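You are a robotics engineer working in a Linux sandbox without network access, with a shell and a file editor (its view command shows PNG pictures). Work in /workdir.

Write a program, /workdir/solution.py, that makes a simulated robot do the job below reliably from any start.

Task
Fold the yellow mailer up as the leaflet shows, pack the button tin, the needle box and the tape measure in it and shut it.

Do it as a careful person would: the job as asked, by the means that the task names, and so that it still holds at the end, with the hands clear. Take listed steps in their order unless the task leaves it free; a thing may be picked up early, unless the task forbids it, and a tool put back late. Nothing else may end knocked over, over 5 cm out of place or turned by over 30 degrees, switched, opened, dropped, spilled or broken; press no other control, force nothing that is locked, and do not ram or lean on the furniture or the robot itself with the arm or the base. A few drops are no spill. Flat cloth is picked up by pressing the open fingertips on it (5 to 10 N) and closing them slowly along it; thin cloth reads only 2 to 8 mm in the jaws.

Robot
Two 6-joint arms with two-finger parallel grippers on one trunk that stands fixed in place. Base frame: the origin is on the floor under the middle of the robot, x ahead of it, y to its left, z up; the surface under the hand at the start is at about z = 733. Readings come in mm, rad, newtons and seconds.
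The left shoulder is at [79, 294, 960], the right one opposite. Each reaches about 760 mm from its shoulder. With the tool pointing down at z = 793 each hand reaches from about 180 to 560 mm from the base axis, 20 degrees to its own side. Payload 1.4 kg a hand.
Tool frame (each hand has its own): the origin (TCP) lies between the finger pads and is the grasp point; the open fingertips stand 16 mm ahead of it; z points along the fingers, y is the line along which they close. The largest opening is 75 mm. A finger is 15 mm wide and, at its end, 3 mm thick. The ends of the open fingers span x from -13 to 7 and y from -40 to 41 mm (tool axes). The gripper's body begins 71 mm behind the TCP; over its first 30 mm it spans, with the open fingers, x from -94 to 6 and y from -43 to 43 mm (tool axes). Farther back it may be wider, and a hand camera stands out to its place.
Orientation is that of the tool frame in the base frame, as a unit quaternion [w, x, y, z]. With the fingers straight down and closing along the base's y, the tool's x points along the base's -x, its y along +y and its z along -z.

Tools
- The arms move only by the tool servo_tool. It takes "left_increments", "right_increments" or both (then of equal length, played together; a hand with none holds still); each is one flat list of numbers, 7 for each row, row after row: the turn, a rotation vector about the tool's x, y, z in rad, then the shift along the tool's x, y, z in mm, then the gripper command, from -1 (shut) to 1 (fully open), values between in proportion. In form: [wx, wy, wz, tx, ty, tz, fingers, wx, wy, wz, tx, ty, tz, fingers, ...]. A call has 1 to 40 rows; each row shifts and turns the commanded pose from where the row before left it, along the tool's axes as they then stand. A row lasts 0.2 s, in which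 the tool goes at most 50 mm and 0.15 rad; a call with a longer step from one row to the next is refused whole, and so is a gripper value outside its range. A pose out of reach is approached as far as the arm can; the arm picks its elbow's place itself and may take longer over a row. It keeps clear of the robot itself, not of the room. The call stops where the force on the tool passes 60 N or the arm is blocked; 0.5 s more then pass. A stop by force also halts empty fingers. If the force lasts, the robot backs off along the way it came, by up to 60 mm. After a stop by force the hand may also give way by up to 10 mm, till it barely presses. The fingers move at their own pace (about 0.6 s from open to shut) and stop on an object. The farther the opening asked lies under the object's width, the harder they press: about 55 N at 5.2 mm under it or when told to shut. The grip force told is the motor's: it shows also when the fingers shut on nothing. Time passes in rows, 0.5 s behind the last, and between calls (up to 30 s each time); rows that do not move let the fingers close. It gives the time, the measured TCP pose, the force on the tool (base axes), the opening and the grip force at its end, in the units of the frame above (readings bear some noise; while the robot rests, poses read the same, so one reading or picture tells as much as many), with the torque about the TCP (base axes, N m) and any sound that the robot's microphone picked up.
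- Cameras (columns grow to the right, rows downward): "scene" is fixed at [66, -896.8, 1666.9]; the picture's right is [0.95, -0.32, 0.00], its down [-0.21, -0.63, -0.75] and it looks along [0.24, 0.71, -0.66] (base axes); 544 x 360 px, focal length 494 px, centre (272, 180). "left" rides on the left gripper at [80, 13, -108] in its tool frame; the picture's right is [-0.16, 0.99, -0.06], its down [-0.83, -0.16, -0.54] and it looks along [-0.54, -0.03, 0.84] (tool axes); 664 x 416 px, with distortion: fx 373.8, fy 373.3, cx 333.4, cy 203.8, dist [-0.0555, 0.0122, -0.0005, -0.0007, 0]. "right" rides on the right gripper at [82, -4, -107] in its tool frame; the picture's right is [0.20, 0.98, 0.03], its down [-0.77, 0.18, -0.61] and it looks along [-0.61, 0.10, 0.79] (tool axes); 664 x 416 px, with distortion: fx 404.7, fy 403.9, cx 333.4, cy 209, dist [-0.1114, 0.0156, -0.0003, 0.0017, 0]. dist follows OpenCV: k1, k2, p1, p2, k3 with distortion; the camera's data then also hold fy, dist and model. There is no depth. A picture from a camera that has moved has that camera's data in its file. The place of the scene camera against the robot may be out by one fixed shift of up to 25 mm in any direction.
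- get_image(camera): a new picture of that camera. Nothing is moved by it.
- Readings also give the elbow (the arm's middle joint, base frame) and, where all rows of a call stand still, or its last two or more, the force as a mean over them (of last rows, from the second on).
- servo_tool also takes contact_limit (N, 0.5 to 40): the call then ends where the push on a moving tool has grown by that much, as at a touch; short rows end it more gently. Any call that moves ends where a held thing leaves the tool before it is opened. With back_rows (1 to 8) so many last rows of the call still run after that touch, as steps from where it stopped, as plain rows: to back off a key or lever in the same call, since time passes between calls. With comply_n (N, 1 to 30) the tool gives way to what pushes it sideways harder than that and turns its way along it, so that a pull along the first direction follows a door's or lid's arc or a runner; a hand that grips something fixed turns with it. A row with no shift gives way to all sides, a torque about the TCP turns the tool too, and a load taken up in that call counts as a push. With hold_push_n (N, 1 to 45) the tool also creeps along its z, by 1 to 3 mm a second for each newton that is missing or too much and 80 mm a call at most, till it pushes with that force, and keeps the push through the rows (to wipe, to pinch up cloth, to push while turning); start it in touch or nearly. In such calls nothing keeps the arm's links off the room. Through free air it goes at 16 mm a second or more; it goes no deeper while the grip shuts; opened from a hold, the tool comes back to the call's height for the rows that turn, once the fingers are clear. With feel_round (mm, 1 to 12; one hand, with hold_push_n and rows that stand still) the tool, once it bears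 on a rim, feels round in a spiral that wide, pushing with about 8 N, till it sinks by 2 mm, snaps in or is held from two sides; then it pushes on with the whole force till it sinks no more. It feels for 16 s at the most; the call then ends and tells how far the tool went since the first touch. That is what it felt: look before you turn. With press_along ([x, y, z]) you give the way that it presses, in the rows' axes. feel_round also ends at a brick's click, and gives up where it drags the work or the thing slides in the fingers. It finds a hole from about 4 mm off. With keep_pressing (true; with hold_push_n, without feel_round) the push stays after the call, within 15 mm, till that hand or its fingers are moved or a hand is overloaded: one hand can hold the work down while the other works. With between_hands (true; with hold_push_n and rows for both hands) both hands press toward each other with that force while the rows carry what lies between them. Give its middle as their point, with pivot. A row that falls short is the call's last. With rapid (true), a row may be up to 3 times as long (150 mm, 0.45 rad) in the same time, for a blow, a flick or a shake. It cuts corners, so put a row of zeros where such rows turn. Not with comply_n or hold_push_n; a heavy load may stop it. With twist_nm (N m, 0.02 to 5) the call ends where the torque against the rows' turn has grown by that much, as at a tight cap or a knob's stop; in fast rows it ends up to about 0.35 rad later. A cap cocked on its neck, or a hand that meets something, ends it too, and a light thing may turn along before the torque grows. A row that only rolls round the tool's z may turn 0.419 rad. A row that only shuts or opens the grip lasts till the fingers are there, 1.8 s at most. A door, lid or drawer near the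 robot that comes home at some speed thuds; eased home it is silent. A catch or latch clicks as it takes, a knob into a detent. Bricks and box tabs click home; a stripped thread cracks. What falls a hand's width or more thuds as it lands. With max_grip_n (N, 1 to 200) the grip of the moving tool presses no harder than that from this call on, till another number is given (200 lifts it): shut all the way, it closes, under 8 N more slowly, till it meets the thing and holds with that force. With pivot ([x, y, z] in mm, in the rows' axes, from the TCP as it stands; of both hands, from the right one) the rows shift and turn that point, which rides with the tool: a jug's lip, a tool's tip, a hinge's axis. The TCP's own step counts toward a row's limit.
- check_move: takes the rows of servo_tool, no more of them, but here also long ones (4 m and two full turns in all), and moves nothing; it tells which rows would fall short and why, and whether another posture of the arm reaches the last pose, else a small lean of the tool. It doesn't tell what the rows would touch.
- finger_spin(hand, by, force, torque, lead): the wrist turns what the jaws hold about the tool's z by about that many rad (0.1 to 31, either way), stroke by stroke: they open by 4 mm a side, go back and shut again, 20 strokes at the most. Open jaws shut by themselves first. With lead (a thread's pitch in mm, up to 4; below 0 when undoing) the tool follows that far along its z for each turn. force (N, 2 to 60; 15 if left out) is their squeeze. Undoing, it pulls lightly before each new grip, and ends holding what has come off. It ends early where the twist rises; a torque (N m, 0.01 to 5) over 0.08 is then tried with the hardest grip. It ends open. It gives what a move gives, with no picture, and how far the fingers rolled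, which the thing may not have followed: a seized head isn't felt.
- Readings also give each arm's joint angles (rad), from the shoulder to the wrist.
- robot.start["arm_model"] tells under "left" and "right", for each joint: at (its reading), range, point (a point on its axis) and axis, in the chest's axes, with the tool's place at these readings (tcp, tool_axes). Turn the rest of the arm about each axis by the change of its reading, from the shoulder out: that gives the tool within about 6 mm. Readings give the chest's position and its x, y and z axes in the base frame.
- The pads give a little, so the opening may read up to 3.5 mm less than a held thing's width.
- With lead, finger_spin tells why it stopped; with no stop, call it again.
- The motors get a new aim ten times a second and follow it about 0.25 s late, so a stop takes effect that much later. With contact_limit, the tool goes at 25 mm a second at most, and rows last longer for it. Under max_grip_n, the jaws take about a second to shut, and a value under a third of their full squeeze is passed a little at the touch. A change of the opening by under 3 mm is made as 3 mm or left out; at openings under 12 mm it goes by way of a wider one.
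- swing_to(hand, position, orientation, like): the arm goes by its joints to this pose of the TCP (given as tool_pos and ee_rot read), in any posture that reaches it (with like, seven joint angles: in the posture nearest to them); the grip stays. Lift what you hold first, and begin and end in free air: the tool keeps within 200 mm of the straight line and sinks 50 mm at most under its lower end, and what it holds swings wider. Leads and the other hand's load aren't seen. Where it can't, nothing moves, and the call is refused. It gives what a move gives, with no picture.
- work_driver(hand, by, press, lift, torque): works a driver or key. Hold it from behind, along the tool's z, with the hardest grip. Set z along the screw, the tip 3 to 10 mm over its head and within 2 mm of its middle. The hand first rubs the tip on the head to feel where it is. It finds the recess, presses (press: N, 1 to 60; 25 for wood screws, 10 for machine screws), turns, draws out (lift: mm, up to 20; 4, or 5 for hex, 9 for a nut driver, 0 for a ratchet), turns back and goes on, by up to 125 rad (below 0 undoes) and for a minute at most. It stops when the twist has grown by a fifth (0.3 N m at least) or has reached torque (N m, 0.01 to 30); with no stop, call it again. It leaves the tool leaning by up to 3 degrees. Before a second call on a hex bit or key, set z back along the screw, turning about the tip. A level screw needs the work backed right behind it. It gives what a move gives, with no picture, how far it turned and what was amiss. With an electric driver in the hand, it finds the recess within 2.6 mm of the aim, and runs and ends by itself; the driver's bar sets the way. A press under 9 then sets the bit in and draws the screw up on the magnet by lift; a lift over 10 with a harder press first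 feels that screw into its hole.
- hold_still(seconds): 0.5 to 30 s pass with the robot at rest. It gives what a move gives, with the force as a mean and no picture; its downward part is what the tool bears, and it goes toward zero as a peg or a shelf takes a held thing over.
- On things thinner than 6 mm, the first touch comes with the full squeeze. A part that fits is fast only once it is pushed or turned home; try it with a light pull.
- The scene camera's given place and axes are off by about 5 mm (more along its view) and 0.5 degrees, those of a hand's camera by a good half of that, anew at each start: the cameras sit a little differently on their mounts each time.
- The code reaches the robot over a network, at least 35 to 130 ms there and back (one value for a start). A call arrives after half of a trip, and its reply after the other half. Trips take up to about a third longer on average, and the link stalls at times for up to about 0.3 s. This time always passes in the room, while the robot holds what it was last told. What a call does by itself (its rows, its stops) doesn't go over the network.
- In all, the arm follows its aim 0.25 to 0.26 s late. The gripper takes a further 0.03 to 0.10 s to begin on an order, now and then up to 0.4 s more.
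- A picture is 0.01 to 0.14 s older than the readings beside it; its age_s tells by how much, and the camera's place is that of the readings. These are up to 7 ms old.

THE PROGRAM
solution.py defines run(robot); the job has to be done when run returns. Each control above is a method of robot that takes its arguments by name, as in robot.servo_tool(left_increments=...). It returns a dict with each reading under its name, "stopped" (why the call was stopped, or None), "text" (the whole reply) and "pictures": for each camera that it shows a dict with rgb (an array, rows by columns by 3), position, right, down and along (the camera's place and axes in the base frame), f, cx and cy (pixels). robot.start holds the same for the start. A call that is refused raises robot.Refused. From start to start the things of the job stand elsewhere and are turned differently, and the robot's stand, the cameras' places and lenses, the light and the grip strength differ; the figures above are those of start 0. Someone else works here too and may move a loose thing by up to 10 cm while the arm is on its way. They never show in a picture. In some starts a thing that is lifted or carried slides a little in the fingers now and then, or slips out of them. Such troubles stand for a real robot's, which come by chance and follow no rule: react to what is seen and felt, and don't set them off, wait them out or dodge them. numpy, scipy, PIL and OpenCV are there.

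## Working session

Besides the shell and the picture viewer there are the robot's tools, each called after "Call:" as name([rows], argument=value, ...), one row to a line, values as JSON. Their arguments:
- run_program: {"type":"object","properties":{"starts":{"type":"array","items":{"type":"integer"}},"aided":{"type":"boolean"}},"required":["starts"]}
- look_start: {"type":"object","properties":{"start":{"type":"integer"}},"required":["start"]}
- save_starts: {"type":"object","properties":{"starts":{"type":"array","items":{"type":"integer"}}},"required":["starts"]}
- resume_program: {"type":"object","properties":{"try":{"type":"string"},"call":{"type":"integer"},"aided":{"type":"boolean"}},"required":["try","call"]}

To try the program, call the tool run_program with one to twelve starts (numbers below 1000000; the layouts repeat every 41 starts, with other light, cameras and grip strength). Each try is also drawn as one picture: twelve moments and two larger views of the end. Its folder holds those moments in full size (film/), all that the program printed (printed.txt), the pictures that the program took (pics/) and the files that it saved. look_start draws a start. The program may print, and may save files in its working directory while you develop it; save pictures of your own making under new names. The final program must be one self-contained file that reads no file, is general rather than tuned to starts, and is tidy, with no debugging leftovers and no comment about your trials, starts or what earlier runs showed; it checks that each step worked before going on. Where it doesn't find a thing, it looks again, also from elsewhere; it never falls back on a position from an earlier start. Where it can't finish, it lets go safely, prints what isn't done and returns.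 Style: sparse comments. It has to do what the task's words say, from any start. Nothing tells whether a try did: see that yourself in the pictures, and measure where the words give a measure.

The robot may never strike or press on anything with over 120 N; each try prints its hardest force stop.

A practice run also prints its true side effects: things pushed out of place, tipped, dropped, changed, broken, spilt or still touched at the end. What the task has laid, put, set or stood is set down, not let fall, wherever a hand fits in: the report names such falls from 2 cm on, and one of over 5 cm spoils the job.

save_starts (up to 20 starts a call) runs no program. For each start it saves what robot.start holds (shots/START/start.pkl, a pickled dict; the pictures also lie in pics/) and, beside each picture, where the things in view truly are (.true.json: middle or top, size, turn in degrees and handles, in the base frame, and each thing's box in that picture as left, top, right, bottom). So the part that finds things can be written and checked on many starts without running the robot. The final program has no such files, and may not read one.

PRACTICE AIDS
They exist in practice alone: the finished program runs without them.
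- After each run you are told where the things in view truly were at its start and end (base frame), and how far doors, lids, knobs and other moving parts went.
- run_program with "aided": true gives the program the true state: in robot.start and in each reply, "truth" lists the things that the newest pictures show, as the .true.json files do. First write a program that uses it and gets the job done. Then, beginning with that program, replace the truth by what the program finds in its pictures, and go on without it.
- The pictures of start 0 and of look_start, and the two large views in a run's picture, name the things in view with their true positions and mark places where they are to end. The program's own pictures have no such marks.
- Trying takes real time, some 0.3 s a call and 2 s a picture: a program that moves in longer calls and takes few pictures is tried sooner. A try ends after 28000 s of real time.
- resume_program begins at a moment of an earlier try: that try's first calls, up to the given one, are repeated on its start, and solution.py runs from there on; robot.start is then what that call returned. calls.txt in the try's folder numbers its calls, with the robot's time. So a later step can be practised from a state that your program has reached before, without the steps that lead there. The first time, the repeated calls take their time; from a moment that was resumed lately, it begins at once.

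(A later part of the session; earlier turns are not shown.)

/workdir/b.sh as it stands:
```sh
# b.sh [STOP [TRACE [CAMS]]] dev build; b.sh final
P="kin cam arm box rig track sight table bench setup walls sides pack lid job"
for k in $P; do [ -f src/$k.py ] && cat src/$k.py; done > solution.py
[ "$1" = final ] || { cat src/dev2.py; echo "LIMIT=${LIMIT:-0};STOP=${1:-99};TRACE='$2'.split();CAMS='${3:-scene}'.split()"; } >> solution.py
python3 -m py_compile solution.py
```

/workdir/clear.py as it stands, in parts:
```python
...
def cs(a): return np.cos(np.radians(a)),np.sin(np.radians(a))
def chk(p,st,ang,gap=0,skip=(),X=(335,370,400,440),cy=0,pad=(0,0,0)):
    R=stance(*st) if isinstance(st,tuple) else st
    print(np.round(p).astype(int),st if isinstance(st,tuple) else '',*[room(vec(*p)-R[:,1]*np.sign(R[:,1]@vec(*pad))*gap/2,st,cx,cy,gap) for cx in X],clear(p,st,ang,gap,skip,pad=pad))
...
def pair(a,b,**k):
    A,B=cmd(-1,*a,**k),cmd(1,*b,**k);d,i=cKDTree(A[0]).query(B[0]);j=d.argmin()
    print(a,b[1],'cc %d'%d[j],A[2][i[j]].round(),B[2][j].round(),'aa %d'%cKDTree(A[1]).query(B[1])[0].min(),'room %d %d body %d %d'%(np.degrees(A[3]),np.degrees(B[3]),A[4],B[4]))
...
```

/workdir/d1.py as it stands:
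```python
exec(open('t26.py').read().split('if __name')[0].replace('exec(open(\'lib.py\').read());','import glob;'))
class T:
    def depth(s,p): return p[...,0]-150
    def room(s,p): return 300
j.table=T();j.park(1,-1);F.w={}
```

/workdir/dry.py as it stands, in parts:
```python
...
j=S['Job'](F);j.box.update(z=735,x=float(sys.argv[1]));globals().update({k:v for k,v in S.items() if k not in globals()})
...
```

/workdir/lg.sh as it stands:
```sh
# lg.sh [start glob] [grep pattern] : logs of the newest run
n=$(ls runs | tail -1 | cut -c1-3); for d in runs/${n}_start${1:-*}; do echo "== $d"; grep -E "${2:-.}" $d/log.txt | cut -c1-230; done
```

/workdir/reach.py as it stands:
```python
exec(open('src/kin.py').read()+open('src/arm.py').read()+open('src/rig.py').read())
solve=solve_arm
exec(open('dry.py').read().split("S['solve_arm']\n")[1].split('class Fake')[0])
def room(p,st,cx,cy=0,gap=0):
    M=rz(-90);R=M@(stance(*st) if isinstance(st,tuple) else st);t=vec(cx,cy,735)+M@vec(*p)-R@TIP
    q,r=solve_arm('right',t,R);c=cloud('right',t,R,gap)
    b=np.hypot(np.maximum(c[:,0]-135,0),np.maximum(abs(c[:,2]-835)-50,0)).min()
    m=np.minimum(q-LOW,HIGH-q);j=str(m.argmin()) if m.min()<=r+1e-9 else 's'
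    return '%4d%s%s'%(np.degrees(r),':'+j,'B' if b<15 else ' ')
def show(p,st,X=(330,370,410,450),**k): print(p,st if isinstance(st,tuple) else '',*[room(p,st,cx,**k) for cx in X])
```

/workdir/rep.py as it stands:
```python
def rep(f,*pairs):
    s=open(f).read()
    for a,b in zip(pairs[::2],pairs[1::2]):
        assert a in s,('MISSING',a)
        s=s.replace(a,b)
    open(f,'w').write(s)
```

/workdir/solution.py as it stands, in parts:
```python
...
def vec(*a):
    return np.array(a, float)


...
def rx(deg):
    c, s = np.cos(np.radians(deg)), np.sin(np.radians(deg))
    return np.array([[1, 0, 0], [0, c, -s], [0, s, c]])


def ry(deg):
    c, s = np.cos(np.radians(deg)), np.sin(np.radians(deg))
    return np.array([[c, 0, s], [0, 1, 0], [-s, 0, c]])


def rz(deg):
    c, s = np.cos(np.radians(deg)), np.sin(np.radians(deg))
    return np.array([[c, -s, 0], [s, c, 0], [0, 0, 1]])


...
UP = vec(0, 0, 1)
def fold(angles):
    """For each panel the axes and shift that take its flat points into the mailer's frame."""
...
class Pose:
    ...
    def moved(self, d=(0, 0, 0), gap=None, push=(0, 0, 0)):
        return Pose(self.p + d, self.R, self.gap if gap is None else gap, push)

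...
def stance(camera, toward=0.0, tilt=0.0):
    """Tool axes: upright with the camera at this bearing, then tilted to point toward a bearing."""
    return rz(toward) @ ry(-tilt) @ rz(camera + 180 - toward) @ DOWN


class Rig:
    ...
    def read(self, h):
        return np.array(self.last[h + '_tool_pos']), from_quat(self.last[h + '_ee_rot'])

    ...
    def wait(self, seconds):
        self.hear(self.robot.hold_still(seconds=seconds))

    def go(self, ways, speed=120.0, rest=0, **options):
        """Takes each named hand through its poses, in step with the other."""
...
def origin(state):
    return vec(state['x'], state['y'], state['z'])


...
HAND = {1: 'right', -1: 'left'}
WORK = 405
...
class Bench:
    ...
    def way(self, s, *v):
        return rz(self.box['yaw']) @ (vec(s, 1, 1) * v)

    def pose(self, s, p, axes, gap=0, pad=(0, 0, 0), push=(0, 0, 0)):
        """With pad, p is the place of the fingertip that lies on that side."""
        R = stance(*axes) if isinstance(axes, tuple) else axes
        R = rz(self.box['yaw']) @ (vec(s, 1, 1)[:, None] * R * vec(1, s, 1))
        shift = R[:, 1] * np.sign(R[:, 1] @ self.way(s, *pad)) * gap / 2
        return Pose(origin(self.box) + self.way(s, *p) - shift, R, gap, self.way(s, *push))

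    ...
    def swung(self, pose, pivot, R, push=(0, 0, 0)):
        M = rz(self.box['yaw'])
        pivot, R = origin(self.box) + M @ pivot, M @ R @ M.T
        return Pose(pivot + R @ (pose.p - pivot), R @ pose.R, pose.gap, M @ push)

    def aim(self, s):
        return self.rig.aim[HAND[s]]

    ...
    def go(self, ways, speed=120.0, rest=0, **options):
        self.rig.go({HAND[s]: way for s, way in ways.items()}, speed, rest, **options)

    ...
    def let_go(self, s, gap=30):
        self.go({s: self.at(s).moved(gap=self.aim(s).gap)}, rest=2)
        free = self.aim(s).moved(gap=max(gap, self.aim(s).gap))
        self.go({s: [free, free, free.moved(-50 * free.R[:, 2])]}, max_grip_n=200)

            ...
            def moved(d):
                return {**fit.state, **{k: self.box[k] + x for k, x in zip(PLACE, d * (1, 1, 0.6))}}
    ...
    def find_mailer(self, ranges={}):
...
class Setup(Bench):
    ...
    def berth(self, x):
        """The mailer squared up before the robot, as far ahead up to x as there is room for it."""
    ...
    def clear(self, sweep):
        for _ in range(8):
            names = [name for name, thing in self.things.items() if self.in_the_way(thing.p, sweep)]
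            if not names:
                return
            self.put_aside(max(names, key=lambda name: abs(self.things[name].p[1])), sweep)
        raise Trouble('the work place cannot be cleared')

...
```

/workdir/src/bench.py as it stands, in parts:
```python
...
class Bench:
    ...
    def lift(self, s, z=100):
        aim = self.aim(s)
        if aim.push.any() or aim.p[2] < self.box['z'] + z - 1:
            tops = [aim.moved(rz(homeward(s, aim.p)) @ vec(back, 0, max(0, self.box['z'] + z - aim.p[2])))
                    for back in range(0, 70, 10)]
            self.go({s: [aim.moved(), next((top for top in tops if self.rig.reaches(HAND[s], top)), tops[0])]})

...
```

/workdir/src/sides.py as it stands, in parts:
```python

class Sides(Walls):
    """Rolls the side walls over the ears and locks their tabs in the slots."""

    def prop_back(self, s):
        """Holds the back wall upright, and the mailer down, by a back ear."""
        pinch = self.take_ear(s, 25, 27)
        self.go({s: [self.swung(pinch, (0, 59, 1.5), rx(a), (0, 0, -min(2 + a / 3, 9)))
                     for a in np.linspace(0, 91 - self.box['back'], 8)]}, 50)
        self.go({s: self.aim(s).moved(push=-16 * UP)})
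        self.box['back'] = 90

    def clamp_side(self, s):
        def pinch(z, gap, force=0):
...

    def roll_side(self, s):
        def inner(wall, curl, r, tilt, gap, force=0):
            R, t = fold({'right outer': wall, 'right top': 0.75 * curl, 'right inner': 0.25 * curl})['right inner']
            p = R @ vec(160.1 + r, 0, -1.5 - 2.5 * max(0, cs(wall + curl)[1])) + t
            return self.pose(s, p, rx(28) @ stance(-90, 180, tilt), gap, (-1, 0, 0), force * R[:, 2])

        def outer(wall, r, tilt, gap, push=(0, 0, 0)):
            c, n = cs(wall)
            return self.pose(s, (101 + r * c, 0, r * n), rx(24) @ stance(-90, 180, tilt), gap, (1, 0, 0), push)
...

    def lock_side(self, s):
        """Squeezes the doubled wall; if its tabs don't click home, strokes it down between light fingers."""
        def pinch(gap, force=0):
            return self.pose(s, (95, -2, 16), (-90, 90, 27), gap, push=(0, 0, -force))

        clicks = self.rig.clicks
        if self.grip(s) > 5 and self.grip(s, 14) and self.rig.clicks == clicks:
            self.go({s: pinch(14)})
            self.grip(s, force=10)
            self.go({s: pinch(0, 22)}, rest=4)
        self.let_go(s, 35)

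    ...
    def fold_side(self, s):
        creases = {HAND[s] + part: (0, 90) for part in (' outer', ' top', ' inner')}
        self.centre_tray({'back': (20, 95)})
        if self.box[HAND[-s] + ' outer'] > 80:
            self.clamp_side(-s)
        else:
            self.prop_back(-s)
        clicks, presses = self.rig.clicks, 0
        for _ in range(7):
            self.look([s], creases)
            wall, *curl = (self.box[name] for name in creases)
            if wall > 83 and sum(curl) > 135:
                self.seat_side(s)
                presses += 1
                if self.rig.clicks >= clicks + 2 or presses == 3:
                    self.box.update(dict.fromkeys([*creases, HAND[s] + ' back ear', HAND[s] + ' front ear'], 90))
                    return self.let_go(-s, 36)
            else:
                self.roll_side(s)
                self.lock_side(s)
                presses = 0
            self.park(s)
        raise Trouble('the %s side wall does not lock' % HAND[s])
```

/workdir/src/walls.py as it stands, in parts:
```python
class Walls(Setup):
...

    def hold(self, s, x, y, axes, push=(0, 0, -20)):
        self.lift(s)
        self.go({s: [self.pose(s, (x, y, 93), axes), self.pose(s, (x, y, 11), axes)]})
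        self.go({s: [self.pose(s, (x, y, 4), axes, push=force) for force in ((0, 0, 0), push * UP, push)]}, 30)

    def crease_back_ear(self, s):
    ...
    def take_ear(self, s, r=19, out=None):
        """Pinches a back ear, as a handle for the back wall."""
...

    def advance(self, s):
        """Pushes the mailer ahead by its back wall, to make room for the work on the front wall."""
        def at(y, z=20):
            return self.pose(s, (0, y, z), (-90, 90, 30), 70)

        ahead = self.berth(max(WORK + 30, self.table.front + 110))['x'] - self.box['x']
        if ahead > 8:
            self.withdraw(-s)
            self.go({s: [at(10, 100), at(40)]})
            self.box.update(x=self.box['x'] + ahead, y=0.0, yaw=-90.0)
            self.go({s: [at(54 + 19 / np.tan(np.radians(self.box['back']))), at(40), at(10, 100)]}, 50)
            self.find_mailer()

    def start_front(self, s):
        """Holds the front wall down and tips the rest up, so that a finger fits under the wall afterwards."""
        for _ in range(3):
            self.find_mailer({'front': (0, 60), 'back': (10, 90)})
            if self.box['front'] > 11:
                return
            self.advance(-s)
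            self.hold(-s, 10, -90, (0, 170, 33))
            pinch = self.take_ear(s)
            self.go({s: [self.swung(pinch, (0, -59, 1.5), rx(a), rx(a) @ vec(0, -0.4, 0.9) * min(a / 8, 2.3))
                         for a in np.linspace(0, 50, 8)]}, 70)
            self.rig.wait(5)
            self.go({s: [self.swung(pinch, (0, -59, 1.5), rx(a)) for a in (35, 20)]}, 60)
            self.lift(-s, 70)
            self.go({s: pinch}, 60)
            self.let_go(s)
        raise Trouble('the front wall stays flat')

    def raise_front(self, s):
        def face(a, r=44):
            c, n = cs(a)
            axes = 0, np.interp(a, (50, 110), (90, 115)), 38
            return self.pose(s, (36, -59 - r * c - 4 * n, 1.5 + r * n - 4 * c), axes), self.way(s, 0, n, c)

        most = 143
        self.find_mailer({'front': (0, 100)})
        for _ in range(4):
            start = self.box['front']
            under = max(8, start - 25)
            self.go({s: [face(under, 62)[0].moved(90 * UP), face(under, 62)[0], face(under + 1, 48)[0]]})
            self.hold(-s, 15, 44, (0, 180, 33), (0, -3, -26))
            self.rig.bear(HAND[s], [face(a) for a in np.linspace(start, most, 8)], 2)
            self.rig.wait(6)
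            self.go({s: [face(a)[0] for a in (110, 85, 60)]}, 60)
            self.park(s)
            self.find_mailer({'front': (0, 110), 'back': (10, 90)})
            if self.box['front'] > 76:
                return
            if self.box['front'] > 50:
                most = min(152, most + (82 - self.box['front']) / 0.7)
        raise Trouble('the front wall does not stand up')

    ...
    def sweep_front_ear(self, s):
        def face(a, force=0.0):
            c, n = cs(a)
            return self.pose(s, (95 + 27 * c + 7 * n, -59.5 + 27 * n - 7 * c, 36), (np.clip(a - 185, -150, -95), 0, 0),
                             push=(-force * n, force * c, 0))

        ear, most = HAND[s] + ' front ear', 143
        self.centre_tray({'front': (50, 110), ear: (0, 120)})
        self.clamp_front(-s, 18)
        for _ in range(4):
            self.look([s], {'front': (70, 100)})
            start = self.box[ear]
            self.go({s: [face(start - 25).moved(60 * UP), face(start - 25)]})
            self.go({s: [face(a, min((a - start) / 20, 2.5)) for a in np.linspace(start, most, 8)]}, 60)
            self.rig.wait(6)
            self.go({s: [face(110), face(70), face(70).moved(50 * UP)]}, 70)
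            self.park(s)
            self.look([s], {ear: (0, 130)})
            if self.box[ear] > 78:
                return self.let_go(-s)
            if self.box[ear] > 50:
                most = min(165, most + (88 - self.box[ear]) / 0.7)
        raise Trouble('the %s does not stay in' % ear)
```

```bash
cd /workdir; cat drysteps.py
```

```text
exec(open('d1.py').read());j.table.front=float(sys.argv[1])-110
RES={'crease_back_ear':lambda h:{h+' back ear':86},'raise_back':lambda h:{'back':j.box['back']+17},'start_front':lambda h:{'front':20},'raise_front':lambda h:{'front':j.box['front']+50 if j.box['front']<50 else 82},'sweep_front_ear':lambda h:{h+' front ear':min(85,j.box[h+' front ear']+70)}}
w0=j.rig.wait;j.rig.wait=lambda t:j.box.update(RES.get(step.__name__,lambda h:{})(HAND[args[0]]))
j.look=lambda *a,**k:F.w and F.tell(sys._getframe(1).f_code.co_name);g0=j.grip;j.grip=lambda *a,**k:g0(*a,**k)+6
l0=j.lock_side;j.lock_side=lambda s:(l0(s),j.box.update({HAND[s]+k:min(90,j.box[HAND[s]+k]+50) for k in(' outer',' top',' inner')}))
for _,step,*args in j.steps()[3:12]:
    print('<%s>'%step.__name__,end=' ');step(*args);F.w and F.tell('')
```

```bash
cd /workdir && python3 - <<'E'
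from rep import rep
s=open('src/sides.py').read()
a=s.index('    def roll_side'); b=s.index('    def lock_side')
s=s[:a]+'''    def raise_side(self, s):
        """Lifts the wall by its edge on the lower finger, and starts its curl."""
        def under(wall, curl, force=0.0):
            edge, R = rolled(wall, curl, 51.6)
            p = edge - ry(-max(45, wall + curl)) @ vec(16, 0, 0)
            return self.pose(s, p, rx(24) @ stance(-90, 180, 45), 50, (1, 0, 0), force * R[:, 2])

        wall, holding = self.box[HAND[s] + ' outer'], self.aim(-s)
        start = under(max(10, wall - 8), 0)
        if wall < 20:
            # Tipping the whole blank a little lifts the flat wall's edge over the fingertip.
            self.go({-s: self.swung(holding, (-98 * s, 0, 0), ry(-5 * s), (0, 0, -10))})
        self.go({s: [start.moved(self.way(s, 30, 0, 70)), start.moved(self.way(s, 30, 0, 0)), start]})
        self.go({s: under(max(14, wall), 8, 0.5), -s: holding}, 50)
        self.go({s: [under(a, 18 + a / 11, 1 + a / 110) for a in np.linspace(max(25, wall), 90, 5)]}, 70)
        self.go({s: [under(90, 50, 3), under(90, 75, 3.6)], -s: self.braced(-s, 2)}, 50)
        self.rig.wait(5)
        self.go({s: [under(90, 50, 1), under(75, 32), under(55, 26), under(55, 26).moved(self.way(s, 45, 0, 35))],
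                 -s: holding}, 70)

    def roll_side(self, s):
        """The upper finger rolls the inner wall over while the lower one keeps the outer wall upright."""
        def upper(wall, curl, force=0.0):
            return self.pose(s, rolled(wall, curl, 14)[0] + 2 * UP, rx(25) @ stance(-90, 180, 45), 30, (-1, 0, 0),
                             (-force, 0, 0))

        def lower(z, tilt, force):
            return self.pose(s, (100, 0, z), rx(25) @ stance(-90, 180, tilt), 30, (1, 0, 0), (-force, 0, 0))

        def bear(poses, force):
            force = self.rig.bear(HAND[s], [(pose, -UP) for pose in poses], force, 18, 40)
            return self.at(s).p[2] < poses[-1].p[2] + 8, force

        wall, top, inner = (self.box[HAND[s] + part] for part in ROLL)
        curl = np.clip(top + inner, 30, 85)
        start = upper(wall - 12, curl)
        self.go({s: [start.moved(self.way(s, 35, 0, 75)), start.moved(self.way(s, 35, 0, 15)), start]})
        self.go({s: [upper(a, curl, a / 26) for a in np.linspace(wall, 90, 4)],
                 -s: [self.braced(-s, force) for force in (1, 2, 3)]}, 50)
        free, force = bear([upper(90, a, 3.5) for a in np.arange(curl + 10, 85, 15)]
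                           + [lower(z, 45, 3) for z in (41, 36, 31, 26)], 2)
        if free:
            # A push close to the creases bends the outer one most, and its spring later drives the tabs down.
            self.rig.wait(4)
            free, _ = bear([lower(z, tilt, tilt / 16) for z, tilt in ((25, 36), (23, 28), (20, 20), (17, 12), (13, 5),
                                                                      (10, 0))], 0.7 * force)
        self.go({s: self.at(s).moved(gap=30), -s: self.braced(-s, 0)}, 40)
        self.go({s: lower(9, 0, 0).moved(self.way(s, 9, 0, 0), 33) if free else upper(60, 30)}, 60)
        return free

'''+s[b:]
s=s.replace('''

class Sides(Walls):
    """Rolls the side walls over the ears and locks their tabs in the slots."""
''','''

ROLL = ' outer', ' top', ' inner'


def rolled(wall, curl, r):
    """A point on the outside of the right inner wall, and that wall's axes."""
    R, t = fold({'right outer': wall, 'right top': 0.7 * curl, 'right inner': 0.3 * curl})['right inner']
    return R @ vec(160.1 + r, 0, -1.5) + t, R


class Sides(Walls):
    """Rolls the side walls over the ears and locks their tabs in the slots."""

    def braced(self, s, force):
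        return self.aim(s).moved(push=self.way(s, -force, 0, -16))
''')
s=s.replace("{HAND[s] + part: (0, 90) for part in (' outer', ' top', ' inner')}","{HAND[s] + part: (0, 90) for part in ROLL}")
s=s.replace('''            else:
                self.roll_side(s)
                self.lock_side(s)
                presses = 0
''','''            elif wall < 25 or sum(curl) < 12:
                self.raise_side(s)
            elif self.roll_side(s):
                self.lock_side(s)
                presses = 0
''').replace("for _ in range(7):","for _ in range(8):")
open('src/sides.py','w').write(s)

s=open('src/walls.py').read()
a=s.index('    def advance'); b=s.index('    def start_front')
s=s[:a]+'''    def advance(self):
        """Carries the mailer ahead by both back ears, to make room for the work on the front wall."""
        goal = self.berth(max(WORK + 30, self.table.front + 110))
        if goal['x'] - self.box['x'] > 8 or abs(self.box['yaw'] + 90) > 12:
            pinches = {s: self.take_ear(s) for s in HAND}
            shift, twist = origin(goal) - origin(self.box), rz(-90 - self.box['yaw'])
            self.go({s: self.swung(pinch, (0, 0, 0), twist).moved(shift) for s, pinch in pinches.items()}, 40, rest=2)
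            self.box = goal
            for s in HAND:
                self.let_go(s)
            self.find_mailer({'back': (10, 90)})

'''+s[b:]
s=s.replace("self.advance(-s)","self.advance()").replace("HAND[s] + ' front ear', 143","HAND[s] + ' front ear', 137")
open('src/walls.py','w').write(s)
E
cat d1.py | head -20; sh b.sh; for v in "36 15 0" "20 0 40" "14 -6 40"; do set -- $v; sed -i -E "s/self.pose\(s, \([0-9]+, -59 - r \* c - 4/self.pose(s, ($1, -59 - r * c - 4/; s/self.hold\(-s, -?[0-9]+, 44,/self.hold(-s, $2, 44,/" solution.py; echo $v; python3 dry.py 397 | tr ';' '\n' | grep -A6 raise_front | tr '\n' ';' | cut -c1-400; echo; done
```

```text
exec(open('t26.py').read().split('if __name')[0].replace('exec(open(\'lib.py\').read());','import glob;'))
class T:
    def depth(s,p): return p[...,0]-150
    def room(s,p): return 300
j.table=T();j.park(1,-1);F.w={}
36 15 0
<crease_back_ear> <crease_back_ear> <raise_back> <start_front> <raise_front> <sweep_front_ear> <sweep_front_ear> <fold_side> ;

20 0 40
<crease_back_ear> <crease_back_ear> <raise_back> <start_front> <raise_front> look_round {'cc': 18}; look_round {'cc': 17}; <sweep_front_ear> <sweep_front_ear> <fold_side> ;

14 -6 40
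<crease_back_ear> <crease_back_ear> <raise_back> <start_front> <raise_front> look_round {'cc': 13}; look_round {'cc': 11}; <sweep_front_ear> <sweep_front_ear> <fold_side> ;
Traceback (most recent call last):
  File "/workdir/dry.py", line 51, in <module>
    exec(sys.argv[2] if len(sys.argv)>2 else open('drysteps.py').read());F.tell('end');print()
    ~~~~^^^^^^^^^^^^^^^^^^^^^^^^^^^^^^^^^^^^^^^^^^^^^^^^^^^^^^^^^^^^^^^^
  File "<string>", line 7, in <module>
  File "<string>", line 1592, in fold_side
Trouble: the right side wall does not lock
Traceback (most recent call last):
  File "/workdir/dry.py", line 51, in <module>
    exec(sys.argv[2] if len(sys.argv)>2 else open('drysteps.py').read());F.tell('end');print()
    ~~~~^^^^^^^^^^^^^^^^^^^^^^^^^^^^^^^^^^^^^^^^^^^^^^^^^^^^^^^^^^^^^^^^
  File "<string>", line 7, in <module>
  File "<string>", line 1592, in fold_side
Trouble: the right side wall does not lock
Traceback (most recent call last):
  File "/workdir/dry.py", line 51, in <module>
    exec(sys.argv[2] if len(sys.argv)>2 else open('drysteps.py').read());F.tell('end');print()
    ~~~~^^^^^^^^^^^^^^^^^^^^^^^^^^^^^^^^^^^^^^^^^^^^^^^^^^^^^^^^^^^^^^^^
  File "<string>", line 7, in <module>
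  File "<string>", line 1592, in fold_side
Trouble: the right side wall does not lock
```

```bash
cd /workdir && python3 - <<'E'
exec(open('clear.py').read())
def face(x,a,cam=0,to=115,r=44,F=6):
    c,n=cs(a);return vec(x,-59-r*c-4*n,1.5+r*n-4*c).round(),(cam,float(np.interp(a,(50,110),(90,to))),38),vec(0,F*n,F*c).round()
for hx,st,gap,hy in ((15,(0,180,33),0,44),(0,(0,180,33),0,44),(0,(0,180,45),0,44),(0,(0,180,45),36,34),(0,(0,180,52),36,34),(-10,(0,180,55),36,34),(0,(15,195,48),36,34),(0,(-15,165,48),36,34)):
    for x in (36,20):
        for a in (143,):
            pair((vec(hx,hy,4),st,vec(0,-3,-26),gap),face(x,a))
E
```

```text
(array([15., 44.,  4.]), (0, 180, 33), array([  0.,  -3., -26.]), 0) (0, 115.0, 38) cc 38 [-94. -43. -86.] [-68.  21. -39.] aa 44 room 46 50 body 224 131
(array([15., 44.,  4.]), (0, 180, 33), array([  0.,  -3., -26.]), 0) (0, 115.0, 38) cc 28 [-94. -43. -86.] [-43.  15. -24.] aa 42 room 46 53 body 224 132
(array([ 0., 44.,  4.]), (0, 180, 33), array([  0.,  -3., -26.]), 0) (0, 115.0, 38) cc 32 [-94. -43. -86.] [-43.  15. -24.] aa 42 room 42 50 body 224 131
(array([ 0., 44.,  4.]), (0, 180, 33), array([  0.,  -3., -26.]), 0) (0, 115.0, 38) cc 22 [-94. -43. -86.] [-38.  13. -19.] aa 41 room 42 53 body 224 132
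(array([ 0., 44.,  4.]), (0, 180, 45), array([  0.,  -3., -26.]), 0) (0, 115.0, 38) cc 48 [-94. -43. -86.] [-68.  21. -39.] aa 45 room 48 50 body 217 131
(array([ 0., 44.,  4.]), (0, 180, 45), array([  0.,  -3., -26.]), 0) (0, 115.0, 38) cc 40 [-94. -43. -86.] [-55.  19. -34.] aa 43 room 48 53 body 217 132
(array([ 0., 34.,  4.]), (0, 180, 45), array([  0.,  -3., -26.]), 36) (0, 115.0, 38) cc 45 [-94. -43. -86.] [-82.  23. -44.] aa 34 room 48 50 body 207 131
(array([ 0., 34.,  4.]), (0, 180, 45), array([  0.,  -3., -26.]), 36) (0, 115.0, 38) cc 37 [-94. -43. -86.] [-68.  21. -39.] aa 31 room 48 53 body 207 132
(array([ 0., 34.,  4.]), (0, 180, 52), array([  0.,  -3., -26.]), 36) (0, 115.0, 38) cc 54 [-94. -43. -86.] [-82.  23. -44.] aa 35 room 41 50 body 207 131
(array([ 0., 34.,  4.]), (0, 180, 52), array([  0.,  -3., -26.]), 36) (0, 115.0, 38) cc 46 [-94. -43. -86.] [-68.  21. -39.] aa 32 room 41 53 body 207 132
(array([-10.,  34.,   4.]), (0, 180, 55), array([  0.,  -3., -26.]), 36) (0, 115.0, 38) cc 56 [-94. -43. -86.] [-82.  23. -44.] aa 34 room 39 50 body 206 131
(array([-10.,  34.,   4.]), (0, 180, 55), array([  0.,  -3., -26.]), 36) (0, 115.0, 38) cc 48 [-94. -43. -86.] [-68.  21. -39.] aa 31 room 39 53 body 206 132
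(array([ 0., 34.,  4.]), (15, 195, 48), array([  0.,  -3., -26.]), 36) (0, 115.0, 38) cc 52 [-94. -43. -86.] [-82.  23. -44.] aa 36 room 39 50 body 232 131
(array([ 0., 34.,  4.]), (15, 195, 48), array([  0.,  -3., -26.]), 36) (0, 115.0, 38) cc 42 [-94. -43. -86.] [-68.  21. -39.] aa 36 room 39 53 body 232 132
(array([ 0., 34.,  4.]), (-15, 165, 48), array([  0.,  -3., -26.]), 36) (0, 115.0, 38) cc 56 [-94. -43. -86.] [-82.  23. -44.] aa 29 room 54 50 body 163 131
(array([ 0., 34.,  4.]), (-15, 165, 48), array([  0.,  -3., -26.]), 36) (0, 115.0, 38) cc 49 [-94. -43. -86.] [-68.  21. -39.] aa 25 room 54 53 body 163 132
```

```bash
cd /workdir && python3 - <<'E'
exec(open('clear.py').read())
for f in (20,90,150):
  chk((0,37,4),(0,180,42),{'back':40,'front':f,'right back ear':89,'left back ear':89},32,X=(400,440))
ang={'front':82,'back':90,'right back ear':89,'right front ear':90}
def rolled(wall, curl, r):
    R, t = fold({'right outer': wall, 'right top': 0.7 * curl, 'right inner': 0.3 * curl})['right inner']
    return R @ vec(160.1 + r, 0, -1.5) + t, R
for w,c in((10,0),(45,22),(90,26),(90,75)):
    p=rolled(w,c,51.6)[0]-ry(-max(45,w+c))@vec(16,0,0)
    chk(p,rx(24)@stance(-90,180,45),{**ang,'right outer':w,'right top':.7*c,'right inner':.3*c},50,X=(385,405,430),pad=(1,0,0))
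for w,c in((42,30),(90,30),(90,70)):
    chk(rolled(w,c,14)[0]+(0,0,2),rx(25)@stance(-90,180,45),{**ang,'right outer':w,'right top':.7*c,'right inner':.3*c},30,X=(385,405,430),pad=(-1,0,0))
for z,t,c in((41,45,88),(26,45,125),(23,28,138),(17,12,150),(10,0,156)):
    chk((100,0,z),rx(25)@stance(-90,180,t),{**ang,'right outer':90,'right top':min(.75*c,95),'right inner':c-min(.75*c,95)},30,X=(385,405,430),pad=(1,0,0))
E
python3 - <<'E'
from rep import rep
rep('src/walls.py','''    def hold(self, s, x, y, axes, push=(0, 0, -20)):
        self.lift(s)
        self.go({s: [self.pose(s, (x, y, 93), axes), self.pose(s, (x, y, 11), axes)]})
        self.go({s: [self.pose(s, (x, y, 4), axes, push=force) for force in ((0, 0, 0), push * UP, push)]}, 30)
''','''    def hold(self, s, x, y, axes, gap=0, push=(0, 0, -20)):
        self.lift(s)
        self.go({s: [self.pose(s, (x, y, z), axes, gap) for z in (93, 11)]})
        self.go({s: [self.pose(s, (x, y, 4), axes, gap, push=force) for force in ((0, 0, 0), push * UP, push)]}, 30)
''',"self.hold(-s, 15, 44, (0, 180, 33), (0, -3, -26))","self.hold(-s, 0, 37, (0, 180, 42), 32, (0, -3, -26))",
"(36, -59 - r * c - 4 * n","(22, -59 - r * c - 4 * n")
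rep('drysteps.py',"RES={","RES={'fold_side':lambda h:{h+' outer':max(50,j.box[h+' outer']),h+' top':max(20,j.box[h+' top'])},")
E
sh b.sh; python3 dry.py 397 | cut -c1-900;python3 dry.py 335 | cut -c1-500
```

```text
[ 0 37  4] (0, 180, 42)   52:4    51:4  {'base/fin': -2, 'back/fin': 1}
[ 0 37  4] (0, 180, 42)   52:4    51:4  {'base/fin': -2, 'back/fin': 1}
[ 0 37  4] (0, 180, 42)   52:4    51:4  {'base/fin': -2, 'back/fin': 1}
[199   0   8]    41:2    42:4    42:4  {'right inner/fin': -4}
[156   0  78]    41:2    45:4    45:4  {'right inner/fin': 0}
[82  0 96]    44:2    49:2    51:4  {'right inner/fin': 0}
[59  0 71]    44:2    49:2    53:4  {'tuck/fin': 5, 'right inner/fin': -2, 'right wing/fin': -10, 'right wing/body': 1}
[148   0  59]    42:2    43:4    43:4  {'right inner/fin': -3}
[90  0 78]    42:2    47:2    48:4  {'right inner/fin': 0, 'right wing/fin': 6}
[81  0 69]    42:2    47:2    49:4  {'right outer/fin': 2, 'right top/fin': 4, 'right inner/fin': 1, 'right wing/fin': -4}
[100   0  41]    40:2    45:2    49:4  {'right outer/fin': 0, 'right top/fin': 6, 'right inner/fin': -1, 'right back ear/fin': 5, 'right front ear/fin': 5, 'right wing/fin': 2}
[100   0  26]    39:2    44:2    49:4  {'right outer/fin': 0, 'right top/fin': -2, 'right inner/fin': -3, 'right back ear/fin': 3, 'right front ear/fin': 4, 'right wing/fin': 2}
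[100   0  23]    42:2    46:2    53:2  {'lid/fin': 6, 'right outer/fin': 0, 'right top/fin': 3, 'right inner/fin': -2, 'right back ear/fin': 3, 'right front ear/fin': 4, 'right wing/fin': -2, 'right wing/body': 7}
[100   0  17]    48:2    53:2    59:2  {'lid/fin': 2, 'right outer/fin': 0, 'right top/fin': 6, 'right inner/fin': -1, 'right back ear/fin': 3, 'right front ear/fin': 4, 'right wing/fin': -1, 'right wing/body': 7}
[100   0  10]    56:2    61:2    66:2  {'base/fin': 5, 'lid/fin': 1, 'right outer/fin': 0, 'right top/fin': 0, 'right inner/fin': -1, 'right back ear/fin': 3, 'right front ear/fin': 3, 'right wing/fin': 2}
<crease_back_ear> <crease_back_ear> <raise_back> <start_front> <raise_front> <sweep_front_ear> <sweep_front_ear> <fold_side> <fold_side> end ; 
<crease_back_ear> <crease_back_ear> <raise_back> <start_front> <raise_front> <sweep_front_ear> <sweep_front_ear> <fold_side> <fold_side> end ; 
```

```bash
cd /workdir && python3 - <<'E'
exec(open('clear.py').read())
ang={'front':82,'back':90,'right back ear':89,'right front ear':90}
def rolled(wall, curl, r):
    R, t = fold({'right outer': wall, 'right top': 0.7 * curl, 'right inner': 0.3 * curl})['right inner']
    return R @ vec(160.1 + r, -3, -1.5) + t, R
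for w,c in((10,0),(90,75)):
    p=rolled(w,c,51.6)[0]-ry(-max(45,w+c))@vec(16,3,0)
    chk(p,rx(33)@stance(-90,180,45),{**ang,'right outer':w,'right top':.7*c,'right inner':.3*c},44,X=(385,405,430),pad=(1,0,0))
for w,c in((90,70),):
    chk(rolled(w,c,14)[0]+(0,0,2),rx(30)@stance(-90,180,45),{**ang,'right outer':w,'right top':.7*c,'right inner':.3*c},30,X=(385,405,430),pad=(-1,0,0))
for z,t,c in((23,28,138),(10,0,156)):
    chk((100,-3,z),rx(30)@stance(-90,180,t),{**ang,'right outer':90,'right top':min(.75*c,95),'right inner':c-min(.75*c,95)},30,X=(385,405,430),pad=(1,0,0))
from rep import rep
rep('src/sides.py',"vec(160.1 + r, 0, -1.5)","vec(160.1 + r, -3, -1.5)","vec(16, 0, 0)","vec(16, 3, 0)","rx(24) @ stance(-90, 180, 45), 50","rx(33) @ stance(-90, 180, 45), 44",
"rx(25) @ stance(-90, 180, 45)","rx(30) @ stance(-90, 180, 45)","(100, 0, z), rx(25)","(100, -3, z), rx(30)")
E
sh b.sh; python3 dry.py 397 | cut -c1-900; sh b.sh -1 "+raise_side +roll_side +bear +lock_side" "scene right"
```

```text
[199  -6   8]    31:2    36:2    41:4  {'right inner/fin': -4}
[59 -6 71]    35:2    39:2    45:2  {'right inner/fin': -1, 'right wing/fin': 1}
[81 -3 69]    37:2    42:2    49:2  {'right outer/fin': 2, 'right top/fin': 3, 'right inner/fin': 0, 'right wing/fin': 8}
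[100  -3  23]    36:2    41:2    47:2  {'right outer/fin': 0, 'right top/fin': 2, 'right inner/fin': -2, 'right back ear/fin': 3, 'right front ear/fin': 4, 'right wing/fin': 7}
[100  -3  10]    51:2    55:2    60:2  {'base/fin': 4, 'right outer/fin': 0, 'right top/fin': 0, 'right inner/fin': -1, 'right back ear/fin': 3, 'right front ear/fin': 3}
<crease_back_ear> <crease_back_ear> <raise_back> <start_front> <raise_front> <sweep_front_ear> <sweep_front_ear> <fold_side> <fold_side> end ; 
```

Call:
resume_program(try="100_start0", call=384, aided=true)

```text
start 0: the program ran to its end; ended at 1017 s after 760 calls; force stops 0; side effects: none; picture: runs/102_start0/film.png
truly, at the start (base frame, mm): yellow mailer middle [418.0, -3.0, 735.0], turned -28.0 degrees; button tin middle [293.0, 209.0, 746.0], turned -171.0 degrees; yellow mailer inside top [420.0, 1.0, 736.0], turned -28.0 degrees; needle box middle [635.0, 321.0, 744.0], turned 172.0 degrees; tape measure middle [477.0, -244.0, 743.0], turned -159.0 degrees; yellow mailer left lid wing middle [404.0, 200.0, 735.0], turned to 0.0 degrees (shut 90.0, open 0.0); yellow mailer left back ear middle [351.0, 129.0, 735.0], turned to 0.0 degrees (shut 90.0, open 0.0); yellow mailer left wall top middle [279.0, 70.0, 735.0], turned to 0.0 degrees (shut 90.0, open 0.0); yellow mailer left inner wall middle [252.0, 84.0, 735.0], turned to 0.0 degrees (shut 90.0, open 0.0); yellow mailer left outer wall middle [306.0, 56.0, 735.0], turned to -0.0 degrees (shut 90.0, open 0.0); yellow mailer front wall middle [378.0, -79.0, 735.0], turned to 0.0 degrees (shut 90.0, open 0.0); yellow mailer left front ear middle [271.0, -22.0, 735.0], turned to -0.0 degrees (shut 90.0, open 0.0); yellow mailer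 lid middle [498.0, 149.0, 735.0], turned to -0.0 degrees (shut 90.0, open 0.0); yellow mailer back wall middle [458.0, 74.0, 735.0], turned to -0.0 degrees (shut 90.0, open 0.0); yellow mailer tuck flap middle [536.0, 221.0, 735.0], turned to -0.0 degrees (shut 90.0, open 0.0); yellow mailer right front ear middle [485.0, -135.0, 735.0], turned to -0.0 degrees (shut 90.0, open 0.0)
truly, at the end (base frame, mm): yellow mailer middle [398.0, -14.0, 735.0], turned -80.0 degrees; button tin middle [399.0, 385.0, 746.0], turned -82.0 degrees; yellow mailer inside top [402.0, -13.0, 736.0], turned -80.0 degrees; needle box middle [635.0, 321.0, 744.0], turned 172.0 degrees; tape measure middle [396.0, -388.0, 743.0], turned 178.0 degrees; yellow mailer left front ear middle [346.0, 79.0, 762.0], turned to 77.1 degrees (shut 90.0, open 0.0); yellow mailer right wall top middle [415.0, -108.0, 790.0], turned to 92.6 degrees (shut 90.0, open 0.0); yellow mailer left outer wall middle [375.0, 110.0, 735.0], turned to -0.0 degrees (shut 90.0, open 0.0); yellow mailer left back ear middle [413.0, 89.0, 761.0], turned to 81.1 degrees (shut 90.0, open 0.0); yellow mailer left wall top middle [370.0, 140.0, 735.0], turned to 0.1 degrees (shut 90.0, open 0.0); yellow mailer right inner wall middle [414.0, -104.0, 762.0], turned to 86.6 degrees (shut 90.0, open 0.0); yellow mailer right outer wall middle [416.0, -111.0, 763.0], turned to 89.5 degrees (shut 90.0, open 0.0); yellow mailer right lid wing middle [475.0, -109.0, 849.0], turned to -0.4 degrees (shut 90.0, open 0.0); yellow mailer right front ear middle [382.0, -113.0, 762.0], turned to 89.7 degrees (shut 90.0, open 0.0); yellow mailer right back ear middle [447.0, -102.0, 761.0], turned to 89.5 degrees (shut 90.0, open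 0.0); yellow mailer left inner wall middle [364.0, 170.0, 735.0], turned to 0.1 degrees (shut 90.0, open 0.0)
truly, parts that move: yellow mailer left lid wing turns from 90 (shut) to 0 (open) degrees: 0 at the start, 0 to 0 on the way, 0 at the end; yellow mailer left back ear turns from 90 (shut) to 0 (open) degrees: 0 at the start, 0 to 94.3 on the way, 81.1 at the end; yellow mailer left wall top turns from 90 (shut) to 0 (open) degrees: 0 at the start, 0 to 0.1 on the way, 0.1 at the end; yellow mailer left inner wall turns from 90 (shut) to 0 (open) degrees: 0 at the start, 0 to 0.1 on the way, 0.1 at the end; yellow mailer left outer wall turns from 90 (shut) to 0 (open) degrees: -0 at the start, -0 to 4.6 on the way, -0 at the end; yellow mailer front wall turns from 90 (shut) to 0 (open) degrees: 0 at the start, 0 to 92.3 on the way, 83.4 at the end; yellow mailer left front ear turns from 90 (shut) to 0 (open) degrees: -0 at the start, -0 to 93.7 on the way, 77.1 at the end; yellow mailer lid turns from 90 (shut) to 0 (open) degrees: -0 at the start, -1.1 to 0.2 on the way, -0.3 at the end
```

```bash
cd /workdir; sh lg.sh | sed -E 's/err\([-0-9,]*\) //; s/ l e\([-0-9,]*\) P\([-0-9,]*\) g2//' | cut -c1-130 | head -80
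```

```text
== runs/102_start0
resumed /workdir/ck2/0_316.7_173.3_899.9_347.0_-95.9_809.1_570.7.pkl [316.7 173.3 899.6 346.9 -96.  809.2 570.7]
 389  576s look_round 910 0.89: b=~39 box(405,-3,-90) err(1,0,0)
 396  587s fold_side 350 0.77: b=90 Ro=~-1 Rt=~1 Ri=~1 box(406,-3,-89)
 399  590s   raise_side+11.0: Lo=4 tilt4
 402  592s   raise_side+12.0: tilt5
 405  593s   raise_side+12.1: tilt5
 408  594s   raise_side+12.2: tilt5
 411  595s   raise_side+13.0: Ro=13 Rt=6 Ri=5 Lo=1 r e(-1,-3,-3) P(0,0,0) g44
 414  596s   raise_side+14.0: Ro=26 Rt=9 Ri=8 r e(1,-4,-4) P(-1,0,1) g44
 417  598s   raise_side+14.1: Ro=43 r e(0,-2,-1) P(-1,0,1) g44
 420  599s   raise_side+14.2: Ro=61 r e(-1,-2,0) P(-2,0,0) g44
 423  600s   raise_side+14.3: Ro=78 Rt=6 Ri=6 r e(1,0,0) P(-2,0,0) g44
 426  601s   raise_side+14.4: Ro=90 Rt=12 Ri=9 r e(2,2,-2) P(-2,0,-1) g44
 429  603s   raise_side+15.0: Rt=39 Ri=13 RbE=91 r e(1,2,-1) P(-2,0,-2) g44
 432  604s   raise_side+15.1: Rt=71 r e(2,2,-2) P(-1,0,-3) g43
 436  610s   raise_side+17.0: Rt=51 Ri=4 r e(2,3,-3) P(-1,0,-1) g44
 439  612s   raise_side+17.1: Ro=66 Rt=44
 442  613s   raise_side+17.2: Ro=51 Rt=40 Ri=2
 445  615s   raise_side+17.3:
 448  618s fold_side 324 0.73: Ro=~53 Rt=40~89 Ri=2~65 box(405,-3,-90)
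 451  621s   roll_side+16.0:
 454  623s   roll_side+16.1:
 457  624s   roll_side+16.2: RbE=88
 460  625s   roll_side+17.0: Ro=68 r e(-4,-3,3) P(-2,0,0) g30
 463  626s   roll_side+17.1: Ro=79 r e(-3,-3,3) P(-3,0,0) g30
 466  627s   roll_side+17.2: Ro=90 Rt=44 LbE=92 r e(-5,-2,2) P(-3,0,0) g30
 469  628s   roll_side+17.3: Rt=68 Ri=5 RbE=93 r e(-1,-1,3) P(-3,0,0) g30
 472  629s     bear: Rt=72 r e(-2,9,8) P(-3,0,-2) g30
 475  630s     bear: Rt=79 Ri=9 r e(-3,9,10) P(-3,0,-4) g30
 478  631s     bear: Rt=82 Ri=17 r e(-2,10,12) P(-3,0,-6) g30
 481  632s     bear: Rt=84 Ri=38 RbE=96 r e(-2,10,12) P(-3,0,-9) g30
 484  633s     bear: Rt=87 Ri=41 RfE=94 r e(-2,10,9) P(-3,0,-12) g30
 487  633s     bear: Rt=90 Ri=38 r e(-2,10,9) P(-3,0,-15) g30
 490  634s     bear: r e(-2,9,8) P(-3,0,-17) g30
 493  635s     bear: Rt=92 r e(-2,7,7) P(-3,0,-18) g31
      bear 18.0
 497  641s     bear: Rt=99 RbE=94 r e(-3,7,5) P(-2,0,-13) g30
  ! 498 ['stopped in row 1 (right hand): the held thing left the tool; the commanded pose is now the measured one']
 501  644s     bear: Ri=53 RbE=90 RfE=91 r e(0,-4,-4) P(-2,0,-14) g30
 504  645s     bear: f=87 Ri=60 r e(3,-13,-10) P(-1,0,-13) g30
 507  646s     bear: r e(1,-16,-13) P(-1,0,-10) g30
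 510  647s     bear: r e(-1,-18,-9) P(0,0,-6) g30
 513  647s     bear: r e(2,-18,-4) P(0,0,-4) g30
 516  648s     bear: r e(1,-18,-4) P(0,0,-2) g30
 519  649s     bear: r e(1,-19,-4) P(0,0,-1) g30
 522  650s     bear: r e(2,-18,-4) P(0,0,0) g30
 525  651s     bear: r e(1,-18,-4) P(0,0,0) g30
      bear 0.0
 528  652s   roll_side+26.0:
 531  653s   roll_side+27.0: LbE=88 r e(-3,-9,-2) P(0,0,0) g33
 534  655s   grip 8.6: Rt=69 Ri=111 r e(5,-9,-3) P(0,0,0) g9
 537  656s   grip 13.7: Ri=108 r e(5,-9,-2) P(0,0,0) g14
 540  657s   lock_side+7.0: r e(3,-8,-4) P(0,0,0) g14
 543  660s   grip 8.8: Ri=111 r e(4,-8,-3) P(0,0,0) g9
 546  662s   lock_side+9.0: r e(4,-9,-2) P(0,0,-22) g9
 552  671s fold_side 360 0.86: f=82 Ro=~54 Rt=54~69 Ri=61~45 box(408,-6,-89)
 555  674s   roll_side+16.0: r e(4,-8,-6) P(0,0,0) g30
 558  676s   roll_side+16.1: Ro=52 RfE=86 r e(6,-9,-6) P(0,0,0) g30
 561  677s   roll_side+16.2: r e(4,-9,-7) P(0,0,0) g30
 564  678s   roll_side+17.0: Ro=63 r e(0,-10,-4) P(-2,0,0) g30
 567  679s   roll_side+17.1: Ro=59 RfE=89 r e(-2,-10,-3) P(-3,0,0) g30
 570  680s   roll_side+17.2: Ro=73 r e(0,-11,-3) P(-3,0,0) g30
 573  681s   roll_side+17.3: Ro=89 r e(-1,-10,-3) P(-3,0,0) g30
 576  682s     bear: Ro=85 Rt=62 Ri=66 r e(0,-4,-3) P(-3,0,-2) g30
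 579  683s     bear: Ri=71 r e(0,-5,-1) P(-3,0,-1) g30
 582  684s     bear: Rt=64 r e(-1,-5,3) P(-3,0,-1) g30
 585  685s     bear: r e(-1,-4,8) P(-3,0,-2) g30
 588  686s     bear: r e(-1,-4,8) P(-3,0,-4) g30
 591  686s     bear: Rt=67 r e(-1,-3,8) P(-3,0,-6) g30
 594  687s     bear: r e(-1,-4,8) P(-3,0,-8) g30
 597  688s     bear: r e(-1,-3,8) P(-3,0,-10) g30
      bear 11.7
 600  689s   roll_side+26.0: Ri=68
  ! 601 ['stopped in row 3 (right hand): the held thing left the tool; the commanded pose is now the measured one']
 604  693s   roll_side+27.0: Ro=52 Rt=54 Ri=61 RfE=84
 608  698s fold_side 362 0.87: Ro=~54 Rt=54~69 Ri=61~45 box(407,-4,-89)
 611  701s   roll_side+16.0:
 614  702s   roll_side+16.1:
 617  703s   roll_side+16.2:
```

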